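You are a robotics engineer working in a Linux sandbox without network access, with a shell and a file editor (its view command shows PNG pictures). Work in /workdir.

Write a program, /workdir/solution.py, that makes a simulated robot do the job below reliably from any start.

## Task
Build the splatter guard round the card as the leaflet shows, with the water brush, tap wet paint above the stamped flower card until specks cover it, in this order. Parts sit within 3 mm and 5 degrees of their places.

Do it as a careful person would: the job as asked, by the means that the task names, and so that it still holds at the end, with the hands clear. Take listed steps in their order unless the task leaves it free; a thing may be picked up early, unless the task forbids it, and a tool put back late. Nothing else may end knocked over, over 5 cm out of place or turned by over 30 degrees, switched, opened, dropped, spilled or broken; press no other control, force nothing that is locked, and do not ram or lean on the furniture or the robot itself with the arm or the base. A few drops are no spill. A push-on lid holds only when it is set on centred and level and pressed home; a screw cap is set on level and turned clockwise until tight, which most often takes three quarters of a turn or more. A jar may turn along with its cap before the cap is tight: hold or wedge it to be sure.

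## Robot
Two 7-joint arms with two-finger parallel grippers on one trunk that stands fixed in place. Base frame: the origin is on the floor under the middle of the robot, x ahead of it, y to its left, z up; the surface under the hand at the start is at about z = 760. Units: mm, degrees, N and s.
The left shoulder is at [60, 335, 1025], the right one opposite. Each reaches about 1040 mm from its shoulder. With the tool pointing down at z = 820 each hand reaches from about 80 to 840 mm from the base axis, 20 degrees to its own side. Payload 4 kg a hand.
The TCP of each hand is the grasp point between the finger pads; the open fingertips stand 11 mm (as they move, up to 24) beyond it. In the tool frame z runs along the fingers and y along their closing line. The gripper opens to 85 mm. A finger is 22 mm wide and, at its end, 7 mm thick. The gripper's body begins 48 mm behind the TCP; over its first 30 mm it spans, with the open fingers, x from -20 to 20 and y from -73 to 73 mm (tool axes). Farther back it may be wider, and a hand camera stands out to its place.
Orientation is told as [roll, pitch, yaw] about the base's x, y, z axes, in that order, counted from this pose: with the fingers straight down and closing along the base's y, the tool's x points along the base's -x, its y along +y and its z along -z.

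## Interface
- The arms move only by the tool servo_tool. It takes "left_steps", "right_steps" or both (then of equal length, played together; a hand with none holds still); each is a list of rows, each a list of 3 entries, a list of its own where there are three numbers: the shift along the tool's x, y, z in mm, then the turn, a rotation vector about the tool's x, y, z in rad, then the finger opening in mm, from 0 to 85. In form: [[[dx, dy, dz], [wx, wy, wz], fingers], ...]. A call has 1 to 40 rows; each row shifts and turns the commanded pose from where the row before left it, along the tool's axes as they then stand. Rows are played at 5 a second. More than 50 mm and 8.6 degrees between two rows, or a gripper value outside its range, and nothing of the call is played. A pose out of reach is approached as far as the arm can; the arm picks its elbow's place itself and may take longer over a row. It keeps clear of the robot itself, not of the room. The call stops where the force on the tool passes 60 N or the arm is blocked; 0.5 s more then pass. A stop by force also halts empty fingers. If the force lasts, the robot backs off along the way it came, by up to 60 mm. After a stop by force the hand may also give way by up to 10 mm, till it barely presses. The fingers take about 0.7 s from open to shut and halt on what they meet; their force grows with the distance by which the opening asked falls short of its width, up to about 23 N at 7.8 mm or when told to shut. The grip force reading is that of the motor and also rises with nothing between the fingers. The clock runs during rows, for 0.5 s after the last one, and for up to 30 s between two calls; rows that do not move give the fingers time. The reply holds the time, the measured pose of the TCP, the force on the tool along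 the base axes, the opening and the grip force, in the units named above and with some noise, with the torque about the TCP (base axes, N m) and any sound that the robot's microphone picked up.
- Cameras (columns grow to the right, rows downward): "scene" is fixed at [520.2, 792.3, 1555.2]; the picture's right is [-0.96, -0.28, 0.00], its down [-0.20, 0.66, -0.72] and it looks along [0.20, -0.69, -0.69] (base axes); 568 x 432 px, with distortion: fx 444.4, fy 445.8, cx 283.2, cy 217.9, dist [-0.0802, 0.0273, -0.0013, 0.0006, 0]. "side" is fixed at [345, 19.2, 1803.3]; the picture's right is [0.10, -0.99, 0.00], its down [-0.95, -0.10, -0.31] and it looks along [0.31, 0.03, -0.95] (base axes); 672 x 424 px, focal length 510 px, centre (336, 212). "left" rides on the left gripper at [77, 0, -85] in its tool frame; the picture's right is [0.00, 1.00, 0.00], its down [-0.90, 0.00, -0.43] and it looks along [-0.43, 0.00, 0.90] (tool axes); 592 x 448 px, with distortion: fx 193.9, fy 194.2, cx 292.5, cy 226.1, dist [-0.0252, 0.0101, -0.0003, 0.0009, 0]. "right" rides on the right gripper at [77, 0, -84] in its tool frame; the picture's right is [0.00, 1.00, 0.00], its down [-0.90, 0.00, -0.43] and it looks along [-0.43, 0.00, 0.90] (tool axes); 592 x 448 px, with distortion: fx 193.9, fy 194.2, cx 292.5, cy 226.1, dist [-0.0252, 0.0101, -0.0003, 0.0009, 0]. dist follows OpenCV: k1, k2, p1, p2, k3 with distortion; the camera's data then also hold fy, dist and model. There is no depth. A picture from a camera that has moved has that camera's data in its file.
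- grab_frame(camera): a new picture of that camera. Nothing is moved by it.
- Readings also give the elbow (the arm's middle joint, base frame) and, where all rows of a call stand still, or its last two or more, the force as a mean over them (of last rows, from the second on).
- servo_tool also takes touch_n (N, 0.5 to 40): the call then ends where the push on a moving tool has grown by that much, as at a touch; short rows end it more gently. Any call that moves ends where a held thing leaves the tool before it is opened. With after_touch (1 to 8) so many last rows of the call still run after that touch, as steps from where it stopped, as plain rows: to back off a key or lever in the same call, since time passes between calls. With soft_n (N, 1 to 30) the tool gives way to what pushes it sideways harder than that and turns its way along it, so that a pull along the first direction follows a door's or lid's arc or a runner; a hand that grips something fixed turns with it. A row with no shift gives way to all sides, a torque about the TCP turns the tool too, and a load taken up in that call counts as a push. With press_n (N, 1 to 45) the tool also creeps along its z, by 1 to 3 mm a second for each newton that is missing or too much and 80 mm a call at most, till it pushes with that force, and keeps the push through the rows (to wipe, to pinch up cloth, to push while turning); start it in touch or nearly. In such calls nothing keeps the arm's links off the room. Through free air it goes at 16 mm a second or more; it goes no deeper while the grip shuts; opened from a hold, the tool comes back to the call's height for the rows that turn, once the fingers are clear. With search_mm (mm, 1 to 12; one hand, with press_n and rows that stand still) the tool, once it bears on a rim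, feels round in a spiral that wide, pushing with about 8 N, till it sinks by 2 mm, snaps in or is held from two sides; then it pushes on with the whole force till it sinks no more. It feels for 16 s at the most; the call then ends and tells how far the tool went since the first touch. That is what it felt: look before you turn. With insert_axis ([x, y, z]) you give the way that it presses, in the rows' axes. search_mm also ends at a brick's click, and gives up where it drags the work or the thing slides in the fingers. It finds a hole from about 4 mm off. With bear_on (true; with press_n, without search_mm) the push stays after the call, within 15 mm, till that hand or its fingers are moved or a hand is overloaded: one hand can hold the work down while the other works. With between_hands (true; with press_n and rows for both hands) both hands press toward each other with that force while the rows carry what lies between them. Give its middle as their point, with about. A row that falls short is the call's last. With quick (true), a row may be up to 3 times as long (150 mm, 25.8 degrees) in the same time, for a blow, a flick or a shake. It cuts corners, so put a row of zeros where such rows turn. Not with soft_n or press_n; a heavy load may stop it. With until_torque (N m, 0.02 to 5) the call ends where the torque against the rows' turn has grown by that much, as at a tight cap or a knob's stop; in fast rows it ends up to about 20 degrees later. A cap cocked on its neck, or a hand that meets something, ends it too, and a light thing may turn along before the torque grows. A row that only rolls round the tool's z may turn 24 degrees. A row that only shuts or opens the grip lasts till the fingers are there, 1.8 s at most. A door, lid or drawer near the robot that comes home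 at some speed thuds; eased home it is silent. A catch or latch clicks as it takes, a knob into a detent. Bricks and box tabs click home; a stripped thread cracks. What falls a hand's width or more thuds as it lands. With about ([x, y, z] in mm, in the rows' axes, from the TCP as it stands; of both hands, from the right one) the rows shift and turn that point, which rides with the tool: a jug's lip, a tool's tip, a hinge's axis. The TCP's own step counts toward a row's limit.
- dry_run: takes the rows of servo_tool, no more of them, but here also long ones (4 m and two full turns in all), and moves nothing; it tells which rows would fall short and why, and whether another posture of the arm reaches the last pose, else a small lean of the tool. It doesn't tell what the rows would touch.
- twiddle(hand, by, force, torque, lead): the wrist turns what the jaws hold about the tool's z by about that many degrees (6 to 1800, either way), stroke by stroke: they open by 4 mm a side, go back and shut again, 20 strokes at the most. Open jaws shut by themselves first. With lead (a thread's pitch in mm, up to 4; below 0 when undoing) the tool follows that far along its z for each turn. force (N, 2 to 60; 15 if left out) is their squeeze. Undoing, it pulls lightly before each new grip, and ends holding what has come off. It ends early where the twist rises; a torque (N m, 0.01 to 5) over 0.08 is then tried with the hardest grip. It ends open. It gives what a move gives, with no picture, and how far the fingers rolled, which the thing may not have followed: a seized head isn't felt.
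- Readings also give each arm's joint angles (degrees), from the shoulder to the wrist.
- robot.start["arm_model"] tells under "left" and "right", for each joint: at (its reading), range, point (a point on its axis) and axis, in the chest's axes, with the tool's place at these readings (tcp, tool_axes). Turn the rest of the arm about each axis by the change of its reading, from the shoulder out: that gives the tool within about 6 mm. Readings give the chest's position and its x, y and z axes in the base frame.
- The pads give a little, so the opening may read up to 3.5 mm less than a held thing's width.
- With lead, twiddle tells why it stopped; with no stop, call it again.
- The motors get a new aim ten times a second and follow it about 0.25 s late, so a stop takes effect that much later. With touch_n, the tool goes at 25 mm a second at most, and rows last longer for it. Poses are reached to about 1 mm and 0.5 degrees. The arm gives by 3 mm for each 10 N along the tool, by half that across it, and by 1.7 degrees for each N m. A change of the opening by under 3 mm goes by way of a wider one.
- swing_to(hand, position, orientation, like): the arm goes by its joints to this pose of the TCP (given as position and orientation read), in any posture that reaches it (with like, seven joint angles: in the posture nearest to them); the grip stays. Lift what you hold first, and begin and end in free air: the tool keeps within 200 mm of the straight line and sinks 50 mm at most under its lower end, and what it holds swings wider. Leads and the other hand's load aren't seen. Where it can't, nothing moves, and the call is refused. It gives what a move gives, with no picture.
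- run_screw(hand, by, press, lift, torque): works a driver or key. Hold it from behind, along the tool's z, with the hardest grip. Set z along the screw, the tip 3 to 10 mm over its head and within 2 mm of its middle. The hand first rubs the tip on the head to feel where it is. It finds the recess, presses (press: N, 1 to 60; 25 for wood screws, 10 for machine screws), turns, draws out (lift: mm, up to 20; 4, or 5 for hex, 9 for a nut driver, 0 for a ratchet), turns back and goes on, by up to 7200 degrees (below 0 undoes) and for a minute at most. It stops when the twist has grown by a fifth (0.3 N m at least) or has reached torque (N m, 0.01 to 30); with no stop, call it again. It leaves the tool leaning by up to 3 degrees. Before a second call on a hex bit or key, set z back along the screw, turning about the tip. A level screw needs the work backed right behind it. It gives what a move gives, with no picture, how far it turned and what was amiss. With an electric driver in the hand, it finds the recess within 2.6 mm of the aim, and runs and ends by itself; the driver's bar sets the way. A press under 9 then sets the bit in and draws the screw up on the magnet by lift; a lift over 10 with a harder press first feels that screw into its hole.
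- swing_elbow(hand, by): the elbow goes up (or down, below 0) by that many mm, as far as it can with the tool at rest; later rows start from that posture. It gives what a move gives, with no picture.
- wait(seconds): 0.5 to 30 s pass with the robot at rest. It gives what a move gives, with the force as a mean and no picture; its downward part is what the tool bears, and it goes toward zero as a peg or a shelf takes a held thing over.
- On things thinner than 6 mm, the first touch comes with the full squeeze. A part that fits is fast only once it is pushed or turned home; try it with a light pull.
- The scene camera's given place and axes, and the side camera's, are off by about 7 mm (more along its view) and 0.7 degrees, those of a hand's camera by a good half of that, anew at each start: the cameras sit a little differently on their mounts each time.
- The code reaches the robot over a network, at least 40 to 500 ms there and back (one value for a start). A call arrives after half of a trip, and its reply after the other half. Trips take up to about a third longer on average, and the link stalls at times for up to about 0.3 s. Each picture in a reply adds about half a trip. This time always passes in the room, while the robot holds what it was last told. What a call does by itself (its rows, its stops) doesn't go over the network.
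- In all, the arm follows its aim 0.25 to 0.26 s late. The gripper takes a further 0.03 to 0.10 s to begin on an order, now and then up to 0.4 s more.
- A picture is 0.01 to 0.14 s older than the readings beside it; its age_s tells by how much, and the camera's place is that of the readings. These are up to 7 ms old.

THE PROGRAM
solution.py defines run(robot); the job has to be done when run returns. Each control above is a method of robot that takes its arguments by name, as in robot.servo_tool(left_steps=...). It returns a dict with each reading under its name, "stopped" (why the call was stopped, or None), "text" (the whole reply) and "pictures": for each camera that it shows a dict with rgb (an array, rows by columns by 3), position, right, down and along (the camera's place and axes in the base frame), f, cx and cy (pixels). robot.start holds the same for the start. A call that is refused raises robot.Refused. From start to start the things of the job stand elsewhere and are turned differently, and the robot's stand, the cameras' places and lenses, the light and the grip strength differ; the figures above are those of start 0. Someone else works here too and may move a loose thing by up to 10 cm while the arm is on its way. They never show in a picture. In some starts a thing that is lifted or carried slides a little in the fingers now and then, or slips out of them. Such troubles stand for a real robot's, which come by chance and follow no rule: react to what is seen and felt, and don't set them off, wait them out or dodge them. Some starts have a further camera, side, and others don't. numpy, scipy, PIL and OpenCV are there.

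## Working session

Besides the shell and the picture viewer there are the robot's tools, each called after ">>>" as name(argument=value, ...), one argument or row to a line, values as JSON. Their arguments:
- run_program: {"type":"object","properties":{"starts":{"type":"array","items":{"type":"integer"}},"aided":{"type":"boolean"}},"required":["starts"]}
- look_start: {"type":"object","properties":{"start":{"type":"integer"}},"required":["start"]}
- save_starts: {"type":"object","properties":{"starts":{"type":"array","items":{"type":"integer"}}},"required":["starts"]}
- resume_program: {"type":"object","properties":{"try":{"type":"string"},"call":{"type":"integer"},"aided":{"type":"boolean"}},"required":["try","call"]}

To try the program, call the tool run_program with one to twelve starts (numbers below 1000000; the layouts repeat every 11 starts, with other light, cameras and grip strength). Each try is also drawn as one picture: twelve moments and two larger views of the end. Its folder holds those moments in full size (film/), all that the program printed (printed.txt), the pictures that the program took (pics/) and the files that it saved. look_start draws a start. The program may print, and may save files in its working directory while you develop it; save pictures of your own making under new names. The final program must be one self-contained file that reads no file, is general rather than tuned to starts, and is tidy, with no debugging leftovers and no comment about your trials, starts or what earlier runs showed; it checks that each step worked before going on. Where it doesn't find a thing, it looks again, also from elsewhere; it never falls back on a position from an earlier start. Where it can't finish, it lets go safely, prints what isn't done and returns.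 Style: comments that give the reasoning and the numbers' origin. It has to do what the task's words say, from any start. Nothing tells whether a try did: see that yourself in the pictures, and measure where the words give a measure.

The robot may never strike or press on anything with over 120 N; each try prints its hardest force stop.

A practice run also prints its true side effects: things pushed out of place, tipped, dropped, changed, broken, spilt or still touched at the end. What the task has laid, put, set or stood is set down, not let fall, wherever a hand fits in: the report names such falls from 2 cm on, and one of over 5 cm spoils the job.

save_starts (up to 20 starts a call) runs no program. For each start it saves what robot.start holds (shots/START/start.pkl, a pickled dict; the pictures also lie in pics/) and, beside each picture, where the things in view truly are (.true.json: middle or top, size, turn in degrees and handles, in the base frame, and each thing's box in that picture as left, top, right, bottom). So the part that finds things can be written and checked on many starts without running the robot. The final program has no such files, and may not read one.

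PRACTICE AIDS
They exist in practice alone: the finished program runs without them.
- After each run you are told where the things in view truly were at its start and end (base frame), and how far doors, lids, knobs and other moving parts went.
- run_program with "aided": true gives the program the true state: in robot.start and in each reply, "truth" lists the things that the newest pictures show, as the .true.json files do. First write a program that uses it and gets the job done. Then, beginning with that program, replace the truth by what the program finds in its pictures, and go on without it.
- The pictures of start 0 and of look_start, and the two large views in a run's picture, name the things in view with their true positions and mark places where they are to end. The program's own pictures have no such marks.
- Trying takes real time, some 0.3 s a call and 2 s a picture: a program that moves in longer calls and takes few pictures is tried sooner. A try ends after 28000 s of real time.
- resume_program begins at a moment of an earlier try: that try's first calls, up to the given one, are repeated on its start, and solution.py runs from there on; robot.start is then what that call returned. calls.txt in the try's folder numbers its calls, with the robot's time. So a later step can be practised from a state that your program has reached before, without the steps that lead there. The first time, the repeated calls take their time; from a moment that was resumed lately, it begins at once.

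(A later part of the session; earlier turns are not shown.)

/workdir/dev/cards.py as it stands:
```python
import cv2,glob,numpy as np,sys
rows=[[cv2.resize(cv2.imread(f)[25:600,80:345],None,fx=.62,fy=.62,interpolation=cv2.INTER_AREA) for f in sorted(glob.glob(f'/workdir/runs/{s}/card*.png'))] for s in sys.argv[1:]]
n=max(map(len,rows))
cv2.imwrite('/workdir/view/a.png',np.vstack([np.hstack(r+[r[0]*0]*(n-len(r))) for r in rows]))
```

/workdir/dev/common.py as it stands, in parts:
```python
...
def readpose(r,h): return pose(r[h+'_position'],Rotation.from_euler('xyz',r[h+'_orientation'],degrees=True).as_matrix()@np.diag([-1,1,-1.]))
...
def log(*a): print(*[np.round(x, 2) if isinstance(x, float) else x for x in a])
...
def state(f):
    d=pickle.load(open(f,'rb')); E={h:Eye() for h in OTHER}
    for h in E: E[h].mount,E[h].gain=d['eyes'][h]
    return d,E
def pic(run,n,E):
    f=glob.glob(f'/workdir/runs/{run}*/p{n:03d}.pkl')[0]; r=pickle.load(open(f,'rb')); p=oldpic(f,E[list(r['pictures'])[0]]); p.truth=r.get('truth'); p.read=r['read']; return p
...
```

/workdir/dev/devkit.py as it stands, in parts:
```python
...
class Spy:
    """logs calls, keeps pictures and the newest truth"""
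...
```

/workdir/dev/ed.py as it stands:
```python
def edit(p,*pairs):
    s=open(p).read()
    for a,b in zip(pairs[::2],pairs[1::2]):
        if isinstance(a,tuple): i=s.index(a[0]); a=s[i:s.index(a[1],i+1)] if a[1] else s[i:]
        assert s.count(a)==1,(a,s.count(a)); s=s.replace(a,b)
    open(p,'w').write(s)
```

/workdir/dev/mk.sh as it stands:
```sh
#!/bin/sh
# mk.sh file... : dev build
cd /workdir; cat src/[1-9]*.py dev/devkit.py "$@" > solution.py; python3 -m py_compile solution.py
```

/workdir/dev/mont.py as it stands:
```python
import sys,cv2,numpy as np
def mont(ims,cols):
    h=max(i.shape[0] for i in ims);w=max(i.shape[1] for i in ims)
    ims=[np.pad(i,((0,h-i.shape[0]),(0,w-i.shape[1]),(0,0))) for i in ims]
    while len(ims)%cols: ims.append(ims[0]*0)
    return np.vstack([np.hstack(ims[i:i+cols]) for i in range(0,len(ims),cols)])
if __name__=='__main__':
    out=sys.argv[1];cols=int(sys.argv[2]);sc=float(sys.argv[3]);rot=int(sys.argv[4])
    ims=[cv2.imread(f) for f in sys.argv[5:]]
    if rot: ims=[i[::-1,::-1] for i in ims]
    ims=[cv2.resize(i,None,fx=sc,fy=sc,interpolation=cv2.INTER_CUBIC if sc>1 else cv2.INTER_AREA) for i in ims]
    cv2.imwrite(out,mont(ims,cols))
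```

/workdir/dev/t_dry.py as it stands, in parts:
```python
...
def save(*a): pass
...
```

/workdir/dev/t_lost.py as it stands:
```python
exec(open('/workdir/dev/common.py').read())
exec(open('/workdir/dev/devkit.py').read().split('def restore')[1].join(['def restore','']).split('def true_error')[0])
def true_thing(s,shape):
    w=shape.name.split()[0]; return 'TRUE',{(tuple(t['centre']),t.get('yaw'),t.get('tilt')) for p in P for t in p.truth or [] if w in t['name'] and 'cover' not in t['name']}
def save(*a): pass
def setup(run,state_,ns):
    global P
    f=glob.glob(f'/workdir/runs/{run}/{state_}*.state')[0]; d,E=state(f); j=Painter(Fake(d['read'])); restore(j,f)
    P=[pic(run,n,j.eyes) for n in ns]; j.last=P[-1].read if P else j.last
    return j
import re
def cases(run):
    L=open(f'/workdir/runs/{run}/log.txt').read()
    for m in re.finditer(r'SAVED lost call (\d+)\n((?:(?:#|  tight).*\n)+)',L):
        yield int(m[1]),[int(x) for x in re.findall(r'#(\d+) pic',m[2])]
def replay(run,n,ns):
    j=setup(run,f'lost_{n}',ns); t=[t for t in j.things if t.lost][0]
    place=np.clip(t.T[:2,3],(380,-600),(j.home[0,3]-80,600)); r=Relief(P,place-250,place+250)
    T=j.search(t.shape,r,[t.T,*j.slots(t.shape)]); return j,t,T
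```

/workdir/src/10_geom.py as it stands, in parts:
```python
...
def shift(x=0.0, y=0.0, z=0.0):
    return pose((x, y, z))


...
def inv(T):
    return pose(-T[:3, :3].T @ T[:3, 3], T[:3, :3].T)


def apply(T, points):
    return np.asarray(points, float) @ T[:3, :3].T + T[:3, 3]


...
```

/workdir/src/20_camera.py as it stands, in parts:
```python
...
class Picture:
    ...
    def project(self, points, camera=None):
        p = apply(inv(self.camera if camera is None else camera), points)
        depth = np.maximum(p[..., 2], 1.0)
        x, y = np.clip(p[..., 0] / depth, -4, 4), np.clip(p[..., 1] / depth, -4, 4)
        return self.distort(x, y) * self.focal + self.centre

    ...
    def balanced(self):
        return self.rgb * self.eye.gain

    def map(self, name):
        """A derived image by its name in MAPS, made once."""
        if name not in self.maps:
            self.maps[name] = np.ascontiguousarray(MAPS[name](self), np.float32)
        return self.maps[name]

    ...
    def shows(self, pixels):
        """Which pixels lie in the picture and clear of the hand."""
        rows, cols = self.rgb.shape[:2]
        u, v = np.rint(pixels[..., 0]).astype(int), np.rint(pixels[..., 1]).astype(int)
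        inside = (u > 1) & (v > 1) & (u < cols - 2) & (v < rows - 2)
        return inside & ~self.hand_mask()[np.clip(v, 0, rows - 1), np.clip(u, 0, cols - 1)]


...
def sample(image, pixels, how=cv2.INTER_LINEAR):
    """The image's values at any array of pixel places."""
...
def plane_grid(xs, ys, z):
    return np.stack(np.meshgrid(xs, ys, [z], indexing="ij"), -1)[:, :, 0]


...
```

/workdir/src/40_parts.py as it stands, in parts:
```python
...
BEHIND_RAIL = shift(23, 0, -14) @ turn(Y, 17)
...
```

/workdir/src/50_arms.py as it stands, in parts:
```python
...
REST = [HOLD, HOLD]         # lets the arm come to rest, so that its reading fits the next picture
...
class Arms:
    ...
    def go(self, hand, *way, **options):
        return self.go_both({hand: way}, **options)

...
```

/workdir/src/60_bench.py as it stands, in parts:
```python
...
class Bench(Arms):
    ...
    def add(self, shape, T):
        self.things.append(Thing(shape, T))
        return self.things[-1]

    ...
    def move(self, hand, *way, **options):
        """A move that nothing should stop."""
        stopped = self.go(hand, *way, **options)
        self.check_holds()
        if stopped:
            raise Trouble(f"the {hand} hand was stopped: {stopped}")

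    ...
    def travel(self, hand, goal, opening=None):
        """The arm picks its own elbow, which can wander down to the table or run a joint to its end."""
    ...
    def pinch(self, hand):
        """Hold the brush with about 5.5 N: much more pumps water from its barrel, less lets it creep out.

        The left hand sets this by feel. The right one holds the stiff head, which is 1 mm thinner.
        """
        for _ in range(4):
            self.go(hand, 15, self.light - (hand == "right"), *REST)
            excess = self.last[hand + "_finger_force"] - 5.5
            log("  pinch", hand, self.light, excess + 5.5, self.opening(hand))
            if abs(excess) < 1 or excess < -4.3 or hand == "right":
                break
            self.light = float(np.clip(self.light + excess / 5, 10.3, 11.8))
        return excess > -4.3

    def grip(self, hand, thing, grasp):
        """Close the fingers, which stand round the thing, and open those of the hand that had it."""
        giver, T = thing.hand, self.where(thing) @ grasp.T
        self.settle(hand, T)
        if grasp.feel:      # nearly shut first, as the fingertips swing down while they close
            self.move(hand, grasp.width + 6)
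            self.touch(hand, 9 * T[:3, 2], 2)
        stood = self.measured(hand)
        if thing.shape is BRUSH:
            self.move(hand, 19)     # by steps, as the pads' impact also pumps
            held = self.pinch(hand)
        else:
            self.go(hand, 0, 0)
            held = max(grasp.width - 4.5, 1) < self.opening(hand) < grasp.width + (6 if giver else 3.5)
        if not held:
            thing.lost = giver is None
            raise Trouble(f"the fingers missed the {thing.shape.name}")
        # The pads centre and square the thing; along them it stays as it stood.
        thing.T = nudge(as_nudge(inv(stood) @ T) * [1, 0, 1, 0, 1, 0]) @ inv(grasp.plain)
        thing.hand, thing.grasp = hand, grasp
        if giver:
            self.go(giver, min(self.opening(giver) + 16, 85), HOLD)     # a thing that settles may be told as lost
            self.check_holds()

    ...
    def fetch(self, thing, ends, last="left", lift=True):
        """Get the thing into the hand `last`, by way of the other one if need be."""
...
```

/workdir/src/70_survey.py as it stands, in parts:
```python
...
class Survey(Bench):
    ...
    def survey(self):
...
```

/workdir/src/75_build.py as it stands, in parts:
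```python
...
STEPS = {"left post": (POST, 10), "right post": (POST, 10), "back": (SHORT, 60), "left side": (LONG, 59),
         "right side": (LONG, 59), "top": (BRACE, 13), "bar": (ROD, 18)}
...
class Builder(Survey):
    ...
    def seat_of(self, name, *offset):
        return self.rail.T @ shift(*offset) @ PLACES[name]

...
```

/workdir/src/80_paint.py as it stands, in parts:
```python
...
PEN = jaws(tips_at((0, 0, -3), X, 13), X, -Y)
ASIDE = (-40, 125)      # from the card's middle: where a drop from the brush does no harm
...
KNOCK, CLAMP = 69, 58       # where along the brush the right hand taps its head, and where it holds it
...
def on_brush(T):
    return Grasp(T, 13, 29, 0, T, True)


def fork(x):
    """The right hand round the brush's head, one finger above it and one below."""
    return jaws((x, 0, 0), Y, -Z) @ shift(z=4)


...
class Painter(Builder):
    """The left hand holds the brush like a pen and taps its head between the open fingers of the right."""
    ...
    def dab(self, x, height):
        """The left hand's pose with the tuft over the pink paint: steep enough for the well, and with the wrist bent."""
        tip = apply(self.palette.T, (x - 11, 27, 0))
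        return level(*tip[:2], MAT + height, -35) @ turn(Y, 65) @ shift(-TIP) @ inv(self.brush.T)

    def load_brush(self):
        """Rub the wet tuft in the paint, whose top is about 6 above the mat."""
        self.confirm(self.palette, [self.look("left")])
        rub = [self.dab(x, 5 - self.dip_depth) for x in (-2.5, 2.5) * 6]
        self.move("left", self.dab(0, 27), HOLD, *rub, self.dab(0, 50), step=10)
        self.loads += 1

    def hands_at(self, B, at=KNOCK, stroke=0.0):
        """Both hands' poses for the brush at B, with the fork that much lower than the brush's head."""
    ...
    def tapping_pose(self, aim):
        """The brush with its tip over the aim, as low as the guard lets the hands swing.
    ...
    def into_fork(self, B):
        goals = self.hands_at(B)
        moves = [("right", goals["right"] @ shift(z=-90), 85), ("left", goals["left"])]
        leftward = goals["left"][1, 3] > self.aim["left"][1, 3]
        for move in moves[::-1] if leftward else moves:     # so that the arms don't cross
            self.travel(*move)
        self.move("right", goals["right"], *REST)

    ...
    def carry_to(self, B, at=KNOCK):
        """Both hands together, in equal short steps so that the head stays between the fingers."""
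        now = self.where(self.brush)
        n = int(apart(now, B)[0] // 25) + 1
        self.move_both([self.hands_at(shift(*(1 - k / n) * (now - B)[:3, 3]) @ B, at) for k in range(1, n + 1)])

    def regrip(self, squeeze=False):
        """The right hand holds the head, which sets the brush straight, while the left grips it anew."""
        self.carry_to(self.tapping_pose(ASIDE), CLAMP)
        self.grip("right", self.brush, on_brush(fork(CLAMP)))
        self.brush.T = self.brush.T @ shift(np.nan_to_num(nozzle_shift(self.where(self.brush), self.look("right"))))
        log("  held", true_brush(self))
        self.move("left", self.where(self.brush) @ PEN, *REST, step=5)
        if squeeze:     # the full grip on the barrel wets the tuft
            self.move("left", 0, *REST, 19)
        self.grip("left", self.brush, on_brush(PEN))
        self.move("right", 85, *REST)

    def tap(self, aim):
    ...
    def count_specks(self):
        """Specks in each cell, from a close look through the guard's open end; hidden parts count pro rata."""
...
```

View /workdir/view/a.png

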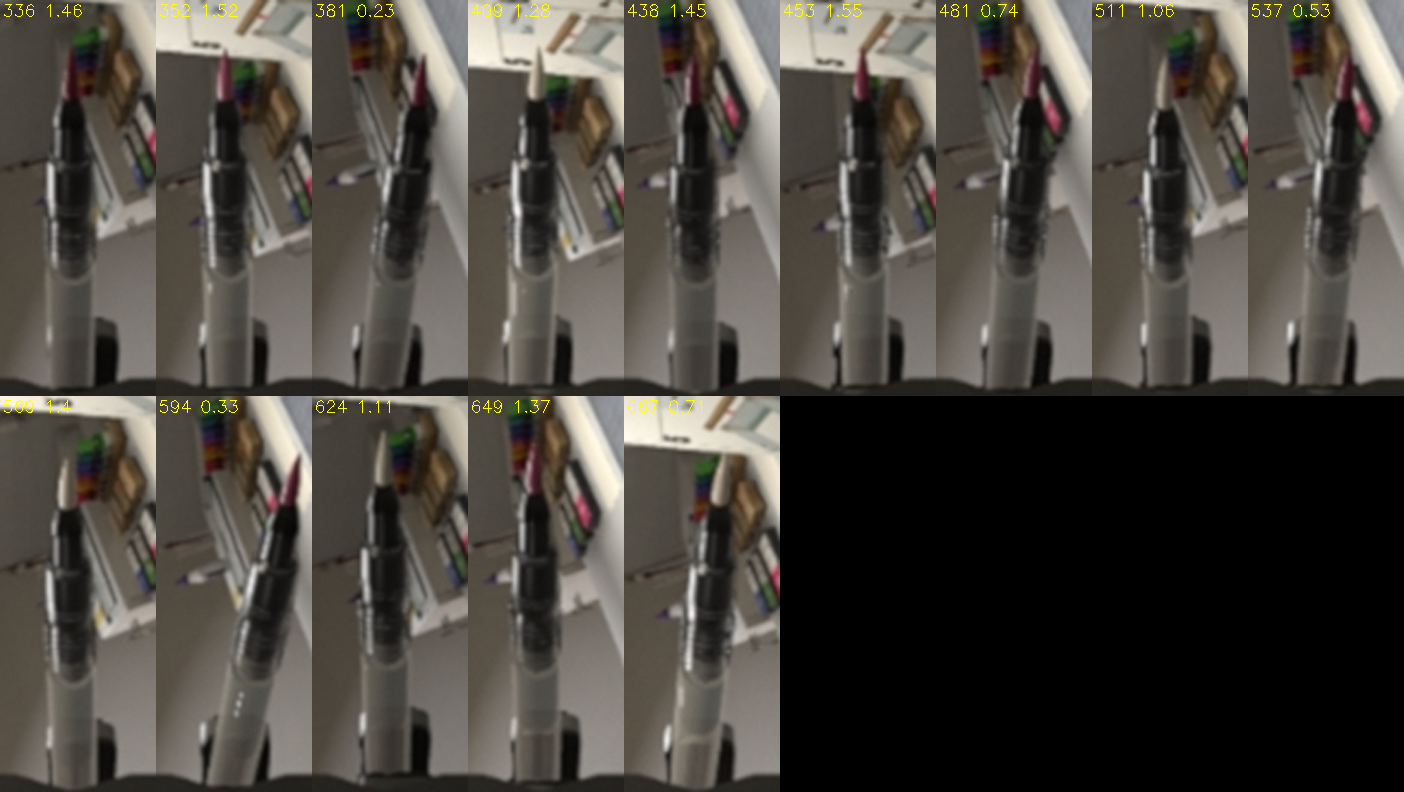

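```bash
cd /workdir; cat > dev/taps.py <<'EOF'
exec(open('/workdir/dev/common.py').read())
import re
def tuft(run,n,E,at,sh):
    p=pic(run,n,E); B=readpose(p.read,'right')@inv(fork(at))
    if abs(sh)>8: return '?'
    g=plane_grid(93.5+sh+np.arange(2,6),np.arange(-3,3.1,.5),0)[...,[0,2,1]]
    v=sample(p.map('log'),p.project(apply(B,g))).mean(0); k=(v@[2,-1,0]).argmax()
    return f'{v[k,0]-v[k,1]:.1f}'.lstrip('0')
for run in sys.argv[1:]:
    L=open(f'/workdir/runs/{run}/log.txt').read().split('\n'); t=0; out=''; print(run); on=False
    fs=glob.glob(f'/workdir/runs/{run}/*.state')
    if not fs: continue
    E=state(fs[0])[1]
    for i,l in enumerate(L):
        m=re.match(r'#(\d+) t([\d.]+)',l)
        if l.startswith('===== load'): on=True
        if not on: continue
        if l.startswith('  tap pose') and '125' not in l.split(')')[0]: aim=l[12:].split(',')[0]
        if l.startswith('  pinch'): w=l.split(); out+=f' {w[1][0]}{float(w[3]):.0f}'
        if l.startswith('  after'): out+=f' a{float(l.split()[1]):.0f}]'
        if l.startswith('  nozzle'): out+=' <'+tuft(run,int(re.match(r'#(\d+)',L[i-1])[1]),E,CLAMP if 'held' in L[i+1] else KNOCK,float(l.split()[1]))+'>'
        if l.startswith('MISHAP'): out+=' MISHAP'
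        if m and 'quick' in l: out+=f' [{aim}'
        if l.startswith('  specks'): w=l.split(); print(w[3].rjust(3),out); out=''
EOF
python3 dev/taps.py 072_start{132,134,136,138,140,142,111,107} 073_start207
```

```text
072_start132
 67  r7 <.1> l5 <?> r4 <.1> l6 [20 a6] r6 <.3> l6 <.5> [80 a6] r4 <.3> l7 l6
 42  <.5> [-40 a7] r6 <.2> l4 l5 <.9> [-40 a6] r4 <.2> l6
 42  <.2> [-50 a6] r5 <.2> l5 <.9> [0 MISHAP r5 <.4> l5
 38  <1.0> [0 a5] r7 <.2> l6 l6 <.0> [80 a5] r6 <.2> l5
072_start134
 49  r9 <.2> l5 <1.1> [20 a5] r3 <.2> l4 l5 <.5> [80 a5] r6 <.2> l4 l5
 40  <.8> [-40 a7] r7 <.2> l5 <.2> [30 a5] r6 <.3> l5
 41  <.8> [-40 a6] r8 <.2> l5 <.2> [-30 a5] r7 <.2> l4 l6 l5
 37  <.2> [-30 a6] r6 <.1> l6 <.0> [90 a7] r8 <.2> l4 l7 l7 l5
 30  <.2> [0 a5] r6 <.3> l4 l4 l5 <.5> [80 a6] r8 <.1> l7 l7 l5
072_start136
 33  r4 <.2> l5 <.2> [20 a5] r7 <.2> l4 l8 l5 <1.0> [80 a4] r6 <.2> l5
 47  <.3> [-40 a5] r4 <.2> l5 <.9> [0 a5] r6 <.2> l4 l6 l5
 40  <.1> [-30 a5] r6 <.3> l4 l7 l5 <.3> [80 a5] r7 <.2> l4 l4 l6
 32  <.4> [-10 a7] r9 <.3> l7 l6 <.0> [90 a6] r7 <?> l5
 38  <.3> [-10 a4] r7 <.2> l4 l7 l5 <.3> [-30 MISHAP r7 <.3> l5
072_start138
 48  r4 <.1> l4 l4 l6 <.2> [20 a6] r6 <.2> l6 <1.0> [80 a5] r7 <.2> l5
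 43  <.2> [-50 a5] r6 <.9> l5 <.8> [90 a5] r8 <.2> l5
 26  <.1> [-20 a5] r6 <.2> l5 <.7> [90 a5] r5 <.2> l5
 22  <.2> [-30 a5] r5 <.2> l6 <.9> [90 a5] r7 <.2> l5
 35  <.2> [10 a5] r6 <.2> l6 <.1> [-40 a6] r6 <.2> l5
 44  <.2> [-30 a5] r6 <.9> l6 <.5> [90 a5] r6 <.2> l5
072_start140
 39  r6 <.1> l6 <.2> [20 a7] r9 <.2> l5 <.3> [80 a5] r8 <.1> l6
 26  <.2> [-40 a6] r7 <.3> l5 <.2> [0 a5] r6 <.1> l5
 41  <.3> [-40 a6] r7 <.3> l5 <.2> [10 a6] r14 <.1> l5
 39  <.2> [-50 a6] r14 <.1> l5 <.1> [90 a5] r6 <.1> l7 l4 l7 l5
 41  <.3> [90 a5] r8 <.1> l4 l6 <.3> [-10 a6] r7 <.2> l8 l4 l6
072_start142
 43  r16 <.1> l6 l5 <.2> [20 a6] r7 <.3> l41 l6 <.1> [80 a6] r7 <.0> l4 l6
 37  <?> r7 <.2> l6 [-40 a10] r14 <.1> l6 <.6> [80 a6] r16 <.1> l6
 13  <.8> [80 a5] r7 <.2> l9 l6 <.2> [-20 a6] r7 <.0> l6
 26  <.3> [0 a5] r6 <.2> l44 l5 <.0> [80 a5] r8 <.0> l41 l5
 37  <.2> [-30 a6] r5 <.2> l5 <.1> [80 a5] r8 <.1> l5
 25  <.1> [-10 a5] r7 <.2> l13 l6 <.1> [80 MISHAP r7 <.0> l6
072_start111
 35  r13 <.2> l9 l4 l6 <.8> [20 a6] r5 <.1> l5 <.7> [80 a6] r5 <.2> l8 l4 l6
 56  <.8> [-30 a5] r7 <.1> l7 l4 l5 <.2> [20 a5] r5 <.2> l5
 36  <.3> [0 a3] r5 <.1> l4 l7 l7 l4 <.1> [-50 a5] r6 <.1> l5
 24  <.3> [-10 a5] r7 <.1> l7 l4 l4 l5 <.2> [-50 MISHAP l6 r11 l6 r13 <.0> l8 l3 l9 l4
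  7  <?> r13 <.1> l7 l34 l4 l6 [-10 a6] r13 <.2> l8 l4 l4 l6 <.0> [90 a6] r12 <.0> l5
 46  <.3> [-20 a6] r11 <.2> l8 l4 l7 l4 <.2> [90 a5] r8 <.1> l9 l4 l7 l3
072_start107
 42  r9 <.9> l4 l4 l7 l7 <.7> [20 a7] r8 <.2> l5 <.4> [80 a5] r6 <.2> l4 l6
 32  <.1> [-40 a7] r9 <.2> l5 <?> r6 <.6> l6 [90 a6] r6 <.2> l6
 28  <.1> [70 a5] r9 <.3> l5 <.3> [-30 a6] r5 <.2> l6
 24  <.7> [90 a6] r7 <.2> l5 <.2> [-30 a6] r6 <.2> l6
 15  <?> r7 <.8> l5 [90 MISHAP r8 <.3> l6
 12  <.2> [90 a6] r9 <.3> l6 l4 l5 <.1> [-20 a6] r8 <.2> l6
 29  <.6> [90 a6] r9 <.3> l5 <.2> [0 a6] r8 <.2> l7 l5
073_start207
 41  r5 <.1> l5 <.2> [20 a6] r15 <.1> l4 l6 <.3> [80 a8] r9 <.1> l9 l4 l9 l40
  7  <?> r14 <.2> l40 l6 [-50 a6] r7 <.0> l6 <.0> [90 a6] r9 <.0> l4 l8 l6
 39  <.1> [-50 a6] r9 <.2> l5 <.6> [90 a6] r8 <.2> l5
  5  <?> r15 <.2> l40 l5 [-40 a6] r4 <.0> l6 <.0> [30 a5] r5 <.0> l36 l6
  6  <?> r4 <.2> l40 l5 [-40 a5] r6 <.0> l5 <.0> [40 a5] r4 <.0> l5
 12  <?> r16 <.1> l6 [-40 a6] r5 <.2> l4 l9 l40 l15 <.0> [30 a6] r4 <.0> l5
 19  <.2> [-40 a6] r6 <.2> l4 l9 l6 <?> r5 <.0> l5 [70 a6] r15 <.0> l5
```

```bash
cd /workdir; ls dev old view | tr '\n' ' '; ls runs | sed 's/_start.*//' | uniq -c | awk '{printf "%s:%s ",$2,$1}'; python3 - <<'EOF'
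exec(open('/workdir/dev/t_lost.py').read())
run='072_start136'; L=open(f'/workdir/runs/{run}/log.txt').read()
ns=[int(x) for x in re.findall(r'#(\d+) pic',L)]
j=setup(run,'load_',[]); T=j.home@BEHIND_RAIL
G=apply(T,plane_grid(np.arange(300,-5,-.4),np.arange(300,-140,-.4),0)[...,[2,1,0]])
best=[]
for n in ns:
    p=pic(run,n,j.eyes); at=p.project(G[::20,::20]); best.append((p.shows(at[:8]).mean()/np.linalg.norm(p.place-G[60,550])**.5,n))
p=pic(run,max(best)[1],j.eyes); print(max(best))
cv2.imwrite('/workdir/view/a.png',np.clip(sample(p.balanced(),p.project(G),cv2.INTER_CUBIC),0,255).astype(np.uint8)[...,::-1])
EOF
```

```text
dev: base0.py br.py cam0.py card.py cards.py collect.py common.py devkit.py ed.py final.py job_a.py l.sh lab.py lib1.py lint.py m.sh main_a.py main_b.py main_c.py main_d.py main_f.py main_g.py main_u.py main_x.py mk.sh mont.py mot1.py pics.py t1.py t_b2.py t_br.py t_brush.py t_cal.py t_cal2.py t_cal3.py t_card.py t_card2.py t_col.py t_dim.py t_dim2.py t_dry.py t_ends.py t_find.py t_lost.py t_noz.py t_noz2.py t_p2.py t_pal.py t_pen.py t_plan.py t_rail.py t_replay.py t_spray.py t_z.py taps.py track.py truths.py tuft.py v.py  old: src_a src_b  view: a.png all_scene.png all_side.png b.png c.png 002:1 003:1 005:1 006:1 007:2 008:1 009:1 010:1 011:1 012:1 013:1 014:1 015:1 016:1 017:1 018:1 019:1 020:1 021:1 022:1 023:1 024:1 025:1 026:1 027:1 028:1 029:1 030:1 031:1 032:1 033:1 034:1 035:1 036:1 037:1 038:1 039:1 040:1 041:1 042:1 043:1 044:1 045:1 046:1 047:1 048:1 049:1 050:1 051:1 052:11 053:1 054:1 055:1 056:1 057:1 058:1 059:1 060:1 061:1 062:2 063:4 065:6 066:2 067:6 068:1 069:1 070:1 071:1 072:9 073:12 074:3 (np.float64(0.04847320783383298), 79)
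```

View /workdir/view/a.png

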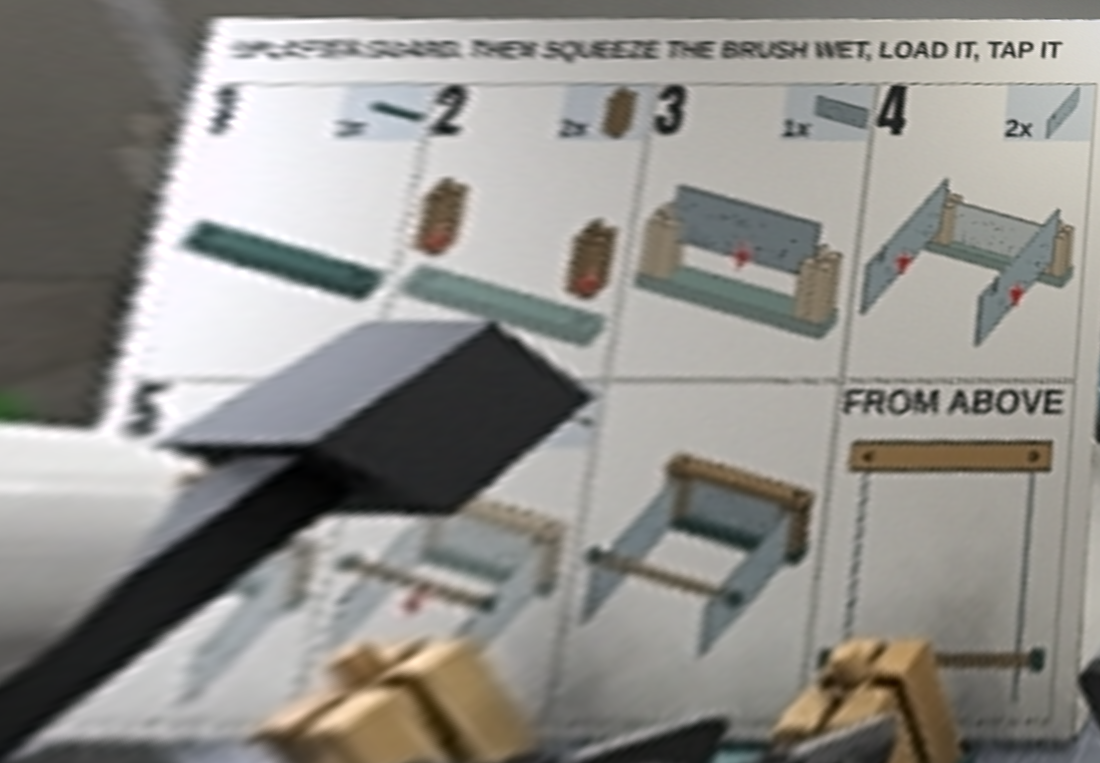

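```bash
cd /workdir; cat > /tmp/e9.py <<'EOF'
exec(open('dev/ed.py').read())
edit('src/60_bench.py','''            self.go(hand, 15, self.light - (hand == "right"), *REST)
''','''            order = self.light - (hand == "right")
            self.go(hand, order + 4.6, order, *REST)    # from 3 mm or less, the fingers would chatter at full force
''','self.move(hand, 19)','self.move(hand, 20.5)')
edit('src/80_paint.py','self.move("left", 0, *REST, 19)','self.move("left", 0, *REST, 20.5)')
EOF
python3 /tmp/e9.py
cat > dev/main_g.py <<'EOF'
import traceback
def run(robot):
    j=Painter(Spy(robot)); S=int(os.getcwd().split('start')[-1])
    try:
        j.survey()
        for name,(shape,_) in STEPS.items(): j.add(shape,j.seat_of(name))
        virtual=j.things[-7:]; old=j.screens; j.screens=lambda *b: old(*b,*virtual)
        j.fetch(j.brush,lambda g:0 if g.final and g.plain[2,0]>0 else np.inf)
        # per round: squeezes, load paint, extra pinch
        plan={138:[(2,1,0)]*3+[(3,1,0)]*2+[(1,1,0)]*2,136:[(1,1,0),(1,0,0)]*3+[(0,0,0)],134:[(1,1,0)]+[(0,1,0)]*4+[(1,0,0),(0,0,0)],132:[(1,1,.67),(0,0,.67)]*2+[(1,1,1.33),(0,0,1.33),(1,1,2)]}[S]
        for (sq,load,tight),x in zip(plan,(90,-50,20,70,-30,0,45)):
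            aim=(x,0)
            j.into_fork(j.tapping_pose(ASIDE))
            for k in range(max(sq,1)): j.regrip(sq>0)
            if tight:
                j.carry_to(j.tapping_pose(ASIDE), CLAMP); j.grip("right", j.brush, on_brush(fork(CLAMP)))
                j.pinch=lambda h:(j.go(h,j.light-tight+4.6,j.light-tight,*REST),log("  pinch",h,0,j.last[h+'_finger_force']))
                j.grip("left", j.brush, on_brush(PEN)); del j.pinch; j.move("right", 85, *REST)
            if load:
                j.move("right", j.aim["right"] @ shift(z=-90)); j.travel("left", j.dab(0, 60)); j.load_brush(); j.into_fork(j.tapping_pose(aim))
            log('===== load',sq,load,tight,aim); j.tap(aim)
            j.move("right", j.aim["right"] @ shift(z=-90), 0); j.travel('left',j.hands_at(j.tapping_pose(ASIDE))['left']); j.count_specks(); save(j,'load')
    except Exception: log(traceback.format_exc())
EOF
dev/mk.sh dev/main_g.py; python3 dev/lint.py | grep -v unused
```

```text
unknown self attrs {'HEADINGS'}
```

>>> run_program(
  starts=[138,136,134,132],
  aided=true,
)

```text
start 138: the program ran to its end; ended at 198 s after 100 calls; force stops 0; side effects: none; picture: runs/075_start138/film.png
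truly, at the start (base frame, mm): grooved post middle [547.0, -291.0, 801.0], turned -94.0 degrees; long guard panel middle [588.0, -38.0, 805.0], turned -1.0 degrees; grooved post middle [567.0, -150.0, 810.0], turned -134.0 degrees; long guard panel middle [587.0, -76.0, 805.0], turned -1.0 degrees; short guard panel middle [582.0, -114.0, 798.0], turned -1.0 degrees; wooden guard brace middle [580.0, -203.0, 774.0], turned -1.0 degrees; wooden tapping rod middle [580.0, -239.0, 786.0], turned -91.0 degrees; water brush middle [610.0, 66.0, 770.0], turned 90.0 degrees; stamped flower card middle [643.0, 228.0, 763.0], its own corners [[535.0, 272.0, 763.0], [536.0, 183.0, 763.0], [752.0, 185.0, 763.0], [751.0, 273.0, 763.0]], 100% lying open; small project board middle [582.0, -138.0, 773.0], turned -91.0 degrees; water brush head middle [540.0, 66.0, 770.0], turned 90.0 degrees; sponge middle [745.0, -375.0, 776.0]; paper towel middle [775.0, -230.0, 760.0], its own corners [[721.0, -169.0, 760.0], [710.0, -279.0, 760.0], [829.0, -291.0, 760.0], [840.0, -182.0, 760.0]], 100% lying open; rinse jar middle [800.0, -100.0, 801.0], turned -90.0 degrees
truly, at the end (base frame, mm): grooved post middle [547.0, -291.0, 801.0], turned -94.0 degrees; long guard panel middle [588.0, -38.0, 805.0], turned -1.0 degrees; grooved post middle [567.0, -150.0, 810.0], turned -134.0 degrees; long guard panel middle [587.0, -76.0, 805.0], turned -1.0 degrees; short guard panel middle [582.0, -114.0, 798.0], turned -1.0 degrees; wooden guard brace middle [580.0, -203.0, 774.0], turned -1.0 degrees; wooden tapping rod middle [580.0, -239.0, 786.0], turned -91.0 degrees; water brush middle [541.0, 440.0, 911.0], turned 116.0 degrees; stamped flower card middle [643.0, 228.0, 763.0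], its own corners [[535.0, 272.0, 763.0], [536.0, 183.0, 763.0], [752.0, 185.0, 763.0], [751.0, 273.0, 763.0]], 100% lying open; water brush head middle [579.0, 385.0, 895.0], turned 116.0 degrees; porcelain palette middle [620.0, 485.0, 771.0], turned -55.0 degrees; cutting mat middle [701.0, 300.0, 761.0], turned -90.0 degrees; green guard rail middle [776.0, 229.0, 770.0], turned -90.0 degrees; splatter guard leaflet middle [884.0, 310.0, 902.0], turned -90.0 degrees; small project board middle [582.0, -138.0, 773.0], turned -91.0 degrees; paper offcut middle [856.0, 555.0, 763.0], its own corners [[810.0, 592.0, 763.0], [802.0, 532.0, 763.0], [901.0, 519.0, 763.0], [909.0, 578.0, 763.0]], 100% lying open
truly, parts that move: water brush tuft turns from 0 (shut) to 65 (open) degrees: 0 at the start, -0.1 to 0.2 on the way, 0.2 at the end

start 136: the program ran to its end; ended at 173 s after 90 calls; force stops 0; side effects: none; picture: runs/075_start136/film.png
truly, at the start (base frame, mm): grooved post middle [552.0, -289.0, 801.0], turned -176.0 degrees; long guard panel middle [627.0, -41.0, 805.0], turned 0.0 degrees; grooved post middle [628.0, -324.0, 801.0], turned 136.0 degrees; long guard panel middle [627.0, -79.0, 805.0], turned 0.0 degrees; short guard panel middle [623.0, -117.0, 798.0], turned 0.0 degrees; wooden guard brace middle [622.0, -206.0, 774.0], turned 0.0 degrees; wooden tapping rod middle [622.0, -241.0, 786.0], turned -90.0 degrees; water brush middle [660.0, 66.0, 770.0], turned 90.0 degrees; stamped flower card middle [693.0, 228.0, 763.0], its own corners [[585.0, 272.0, 763.0], [586.0, 183.0, 763.0], [802.0, 185.0, 763.0], [801.0, 273.0, 763.0]], 100% lying open; water brush head middle [590.0, 66.0, 770.0], turned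 90.0 degrees; small project board middle [623.0, -141.0, 773.0], turned -90.0 degrees; cutting mat middle [751.0, 300.0, 761.0], turned -90.0 degrees; green guard rail middle [826.0, 229.0, 770.0], turned -90.0 degrees; sponge middle [795.0, -375.0, 776.0]; porcelain palette middle [670.0, 485.0, 771.0], turned -55.0 degrees
truly, at the end (base frame, mm): grooved post middle [552.0, -289.0, 801.0], turned -176.0 degrees; long guard panel middle [627.0, -41.0, 805.0], turned 0.0 degrees; grooved post middle [628.0, -324.0, 801.0], turned 136.0 degrees; long guard panel middle [627.0, -79.0, 805.0], turned 0.0 degrees; short guard panel middle [623.0, -117.0, 798.0], turned 0.0 degrees; wooden guard brace middle [622.0, -206.0, 774.0], turned 0.0 degrees; wooden tapping rod middle [622.0, -241.0, 786.0], turned -90.0 degrees; water brush middle [593.0, 439.0, 912.0], turned 123.0 degrees; stamped flower card middle [693.0, 228.0, 763.0], its own corners [[585.0, 272.0, 763.0], [586.0, 183.0, 763.0], [802.0, 185.0, 763.0], [801.0, 273.0, 763.0]], 100% lying open; water brush head middle [629.0, 383.0, 892.0], turned 123.0 degrees; porcelain palette middle [670.0, 485.0, 771.0], turned -55.0 degrees; cutting mat middle [751.0, 300.0, 761.0], turned -90.0 degrees; green guard rail middle [826.0, 229.0, 770.0], turned -90.0 degrees; splatter guard leaflet middle [934.0, 310.0, 902.0], turned -90.0 degrees; small project board middle [623.0, -141.0, 773.0], turned -90.0 degrees; paper offcut middle [906.0, 555.0, 763.0], its own corners [[860.0, 592.0, 763.0], [852.0, 532.0, 763.0], [951.0, 519.0, 763.0], [959.0, 578.0, 763.0]], 100% lying open
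truly, parts that move: water brush tuft turns from 0 (shut) to 65 (open) degrees: 0 at the start, 0 to 0.3 on the way, 0.2 at the end

start 134: the program ran to its end; ended at 176 s after 84 calls; force stops 0; side effects: none; picture: runs/075_start134/film.png
truly, at the start (base frame, mm): grooved post middle [470.0, -250.0, 778.0], turned 117.0 degrees; long guard panel middle [625.0, -93.0, 805.0], turned -1.0 degrees; grooved post middle [603.0, -244.0, 783.0], turned -79.0 degrees; long guard panel middle [625.0, -131.0, 805.0], turned -1.0 degrees; short guard panel middle [620.0, -169.0, 798.0], turned -1.0 degrees; wooden guard brace middle [618.0, -405.0, 765.0], turned 169.0 degrees; wooden tapping rod middle [619.0, -293.0, 786.0], turned -91.0 degrees; water brush middle [660.0, 16.0, 770.0], turned 90.0 degrees; stamped flower card middle [693.0, 179.0, 763.0], its own corners [[585.0, 222.0, 763.0], [586.0, 133.0, 763.0], [802.0, 135.0, 763.0], [801.0, 224.0, 763.0]], 100% lying open; water brush head middle [590.0, 16.0, 770.0], turned 90.0 degrees; small project board middle [620.0, -193.0, 773.0], turned -91.0 degrees; cutting mat middle [751.0, 250.0, 761.0], turned -90.0 degrees; sponge middle [795.0, -425.0, 776.0]; green guard rail middle [826.0, 179.0, 770.0], turned -90.0 degrees; porcelain palette middle [670.0, 435.0, 771.0], turned -55.0 degrees; paper towel middle [825.0, -280.0, 760.0], its own corners [[771.0, -219.0, 760.0], [760.0, -328.0, 760.0], [879.0, -341.0, 760.0], [890.0, -232.0, 760.0]], 100% lying open
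truly, at the end (base frame, mm): grooved post middle [470.0, -250.0, 778.0], turned 117.0 degrees; long guard panel middle [625.0, -93.0, 805.0], turned -1.0 degrees; grooved post middle [603.0, -244.0, 783.0], turned -79.0 degrees; long guard panel middle [625.0, -131.0, 805.0], turned -1.0 degrees; short guard panel middle [620.0, -169.0, 798.0], turned -1.0 degrees; wooden guard brace middle [618.0, -405.0, 765.0], turned 169.0 degrees; wooden tapping rod middle [619.0, -293.0, 786.0], turned -91.0 degrees; water brush middle [593.0, 388.0, 911.0], turned 121.0 degrees; stamped flower card middle [693.0, 179.0, 763.0], its own corners [[585.0, 222.0, 763.0], [586.0, 133.0, 763.0], [802.0, 135.0, 763.0], [801.0, 224.0, 763.0]], 100% lying open; water brush head middle [631.0, 331.0, 895.0], turned 121.0 degrees; porcelain palette middle [670.0, 435.0, 771.0], turned -55.0 degrees; cutting mat middle [751.0, 250.0, 761.0], turned -90.0 degrees; green guard rail middle [826.0, 179.0, 770.0], turned -90.0 degrees; splatter guard leaflet middle [934.0, 260.0, 902.0], turned -90.0 degrees; small project board middle [620.0, -193.0, 773.0], turned -91.0 degrees; paper offcut middle [905.0, 506.0, 763.0], its own corners [[860.0, 542.0, 763.0], [852.0, 483.0, 763.0], [951.0, 469.0, 763.0], [959.0, 529.0, 763.0]], 100% lying open
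truly, parts that move: water brush tuft turns from 0 (shut) to 65 (open) degrees: 0 at the start, -0.1 to 0.2 on the way, 0.1 at the end

start 132: the program ran to its end; ended at 207 s after 95 calls; force stops 0; side effects: none; picture: runs/075_start132/film.png
truly, at the start (base frame, mm): grooved post middle [617.0, -103.0, 812.0], turned -90.0 degrees; long guard panel middle [691.0, 15.0, 805.0], turned 0.0 degrees; grooved post middle [618.0, -248.0, 801.0], turned -38.0 degrees; long guard panel middle [691.0, -23.0, 805.0], turned 0.0 degrees; short guard panel middle [687.0, -61.0, 798.0], turned 0.0 degrees; wooden guard brace middle [687.0, -150.0, 774.0], turned 0.0 degrees; wooden tapping rod middle [687.0, -186.0, 786.0], turned -90.0 degrees; water brush middle [710.0, 116.0, 770.0], turned 90.0 degrees; stamped flower card middle [743.0, 278.0, 763.0], its own corners [[635.0, 322.0, 763.0], [636.0, 233.0, 763.0], [852.0, 235.0, 763.0], [851.0, 323.0, 763.0]], 100% lying open; water brush head middle [640.0, 116.0, 770.0], turned 90.0 degrees; small project board middle [687.0, -85.0, 773.0], turned -90.0 degrees; cutting mat middle [801.0, 350.0, 761.0], turned -90.0 degrees; porcelain palette middle [720.0, 535.0, 771.0], turned -55.0 degrees
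truly, at the end (base frame, mm): grooved post middle [617.0, -103.0, 812.0], turned -90.0 degrees; long guard panel middle [691.0, 15.0, 805.0], turned 0.0 degrees; grooved post middle [618.0, -248.0, 801.0], turned -38.0 degrees; long guard panel middle [691.0, -23.0, 805.0], turned 0.0 degrees; short guard panel middle [687.0, -61.0, 798.0], turned 0.0 degrees; wooden guard brace middle [687.0, -150.0, 774.0], turned 0.0 degrees; wooden tapping rod middle [687.0, -186.0, 786.0], turned -90.0 degrees; water brush middle [642.0, 487.0, 913.0], turned 63.0 degrees; stamped flower card middle [743.0, 278.0, 763.0], its own corners [[635.0, 322.0, 763.0], [636.0, 233.0, 763.0], [852.0, 235.0, 763.0], [851.0, 323.0, 763.0]], 100% lying open; water brush head middle [680.0, 431.0, 896.0], turned 63.0 degrees; porcelain palette middle [720.0, 535.0, 771.0], turned -55.0 degrees; cutting mat middle [801.0, 350.0, 761.0], turned -90.0 degrees; green guard rail middle [876.0, 279.0, 770.0], turned -90.0 degrees; splatter guard leaflet middle [984.0, 360.0, 902.0], turned -90.0 degrees; small project board middle [687.0, -85.0, 773.0], turned -90.0 degrees; paper offcut middle [956.0, 605.0, 763.0], its own corners [[910.0, 642.0, 763.0], [902.0, 582.0, 763.0], [1001.0, 569.0, 763.0], [1009.0, 628.0, 763.0]], 100% lying open
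truly, parts that move: water brush tuft turns from 0 (shut) to 65 (open) degrees: 0 at the start, 0 to 0.2 on the way, 0.2 at the end
```

```bash
cd /workdir; grep -h "Error\|Trouble" runs/075*/log.txt; python3 dev/taps.py 075_start{138,136,134,132}; python3 dev/cards.py 075_start{138,136,134,132}
```

```text
AttributeError: Can't get local object 'run.<locals>.<lambda>'
AttributeError: Can't get local object 'run.<locals>.<lambda>'
AttributeError: Can't get local object 'run.<locals>.<lambda>'
AttributeError: Can't get local object 'run.<locals>.<lambda>'
075_start138Traceback (most recent call last):
  File "/workdir/dev/taps.py", line 13, in <module>
    E=state(fs[0])[1]
      ~~~~~^^^^^^^
  File "<string>", line 24, in state
EOFError: Ran out of input
```

View /workdir/view/a.png

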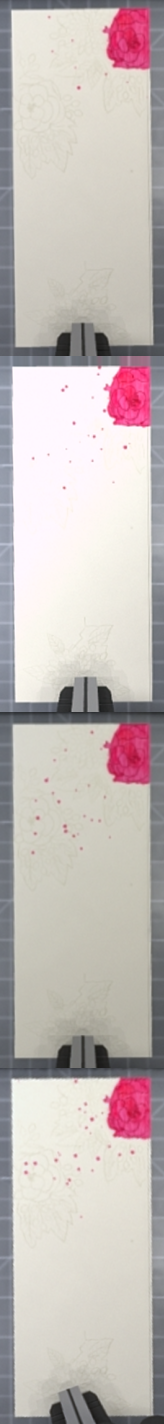

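```bash
cd /workdir && ls && ls src dev && wc -l src/* && ls runs | tail -20
```

```text
__pycache__
dev
old
pics
runs
shots
solution.py
src
start0
view
dev:
base0.py
br.py
cam0.py
card.py
cards.py
collect.py
common.py
devkit.py
ed.py
final.py
job_a.py
l.sh
lab.py
lib1.py
lint.py
m.sh
main_a.py
main_b.py
main_c.py
main_d.py
main_f.py
main_g.py
main_u.py
main_x.py
mk.sh
mont.py
mot1.py
pics.py
t1.py
t_b2.py
t_br.py
t_brush.py
t_cal.py
t_cal2.py
t_cal3.py
t_card.py
t_card2.py
t_col.py
t_dim.py
t_dim2.py
t_dry.py
t_ends.py
t_find.py
t_lost.py
t_noz.py
t_noz2.py
t_p2.py
t_pal.py
t_pen.py
t_plan.py
t_rail.py
t_replay.py
t_spray.py
t_z.py
taps.py
track.py
truths.py
tuft.py
v.py

src:
10_geom.py
20_camera.py
30_shape.py
35_search.py
40_parts.py
45_rests.py
50_arms.py
55_grasps.py
60_bench.py
70_survey.py
75_build.py
80_paint.py
90_run.py
   115 src/10_geom.py
   291 src/20_camera.py
   206 src/30_shape.py
    88 src/35_search.py
    95 src/40_parts.py
    35 src/45_rests.py
   177 src/50_arms.py
    89 src/55_grasps.py
   462 src/60_bench.py
   208 src/70_survey.py
   204 src/75_build.py
   212 src/80_paint.py
    16 src/90_run.py
  2198 total
072_start142
073_start200
073_start201
073_start202
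073_start203
073_start204
073_start205
073_start206
073_start207
073_start208
073_start209
073_start210
073_start211
074_start138
074_start142
074_start207
075_start132
075_start134
075_start136
075_start138
```

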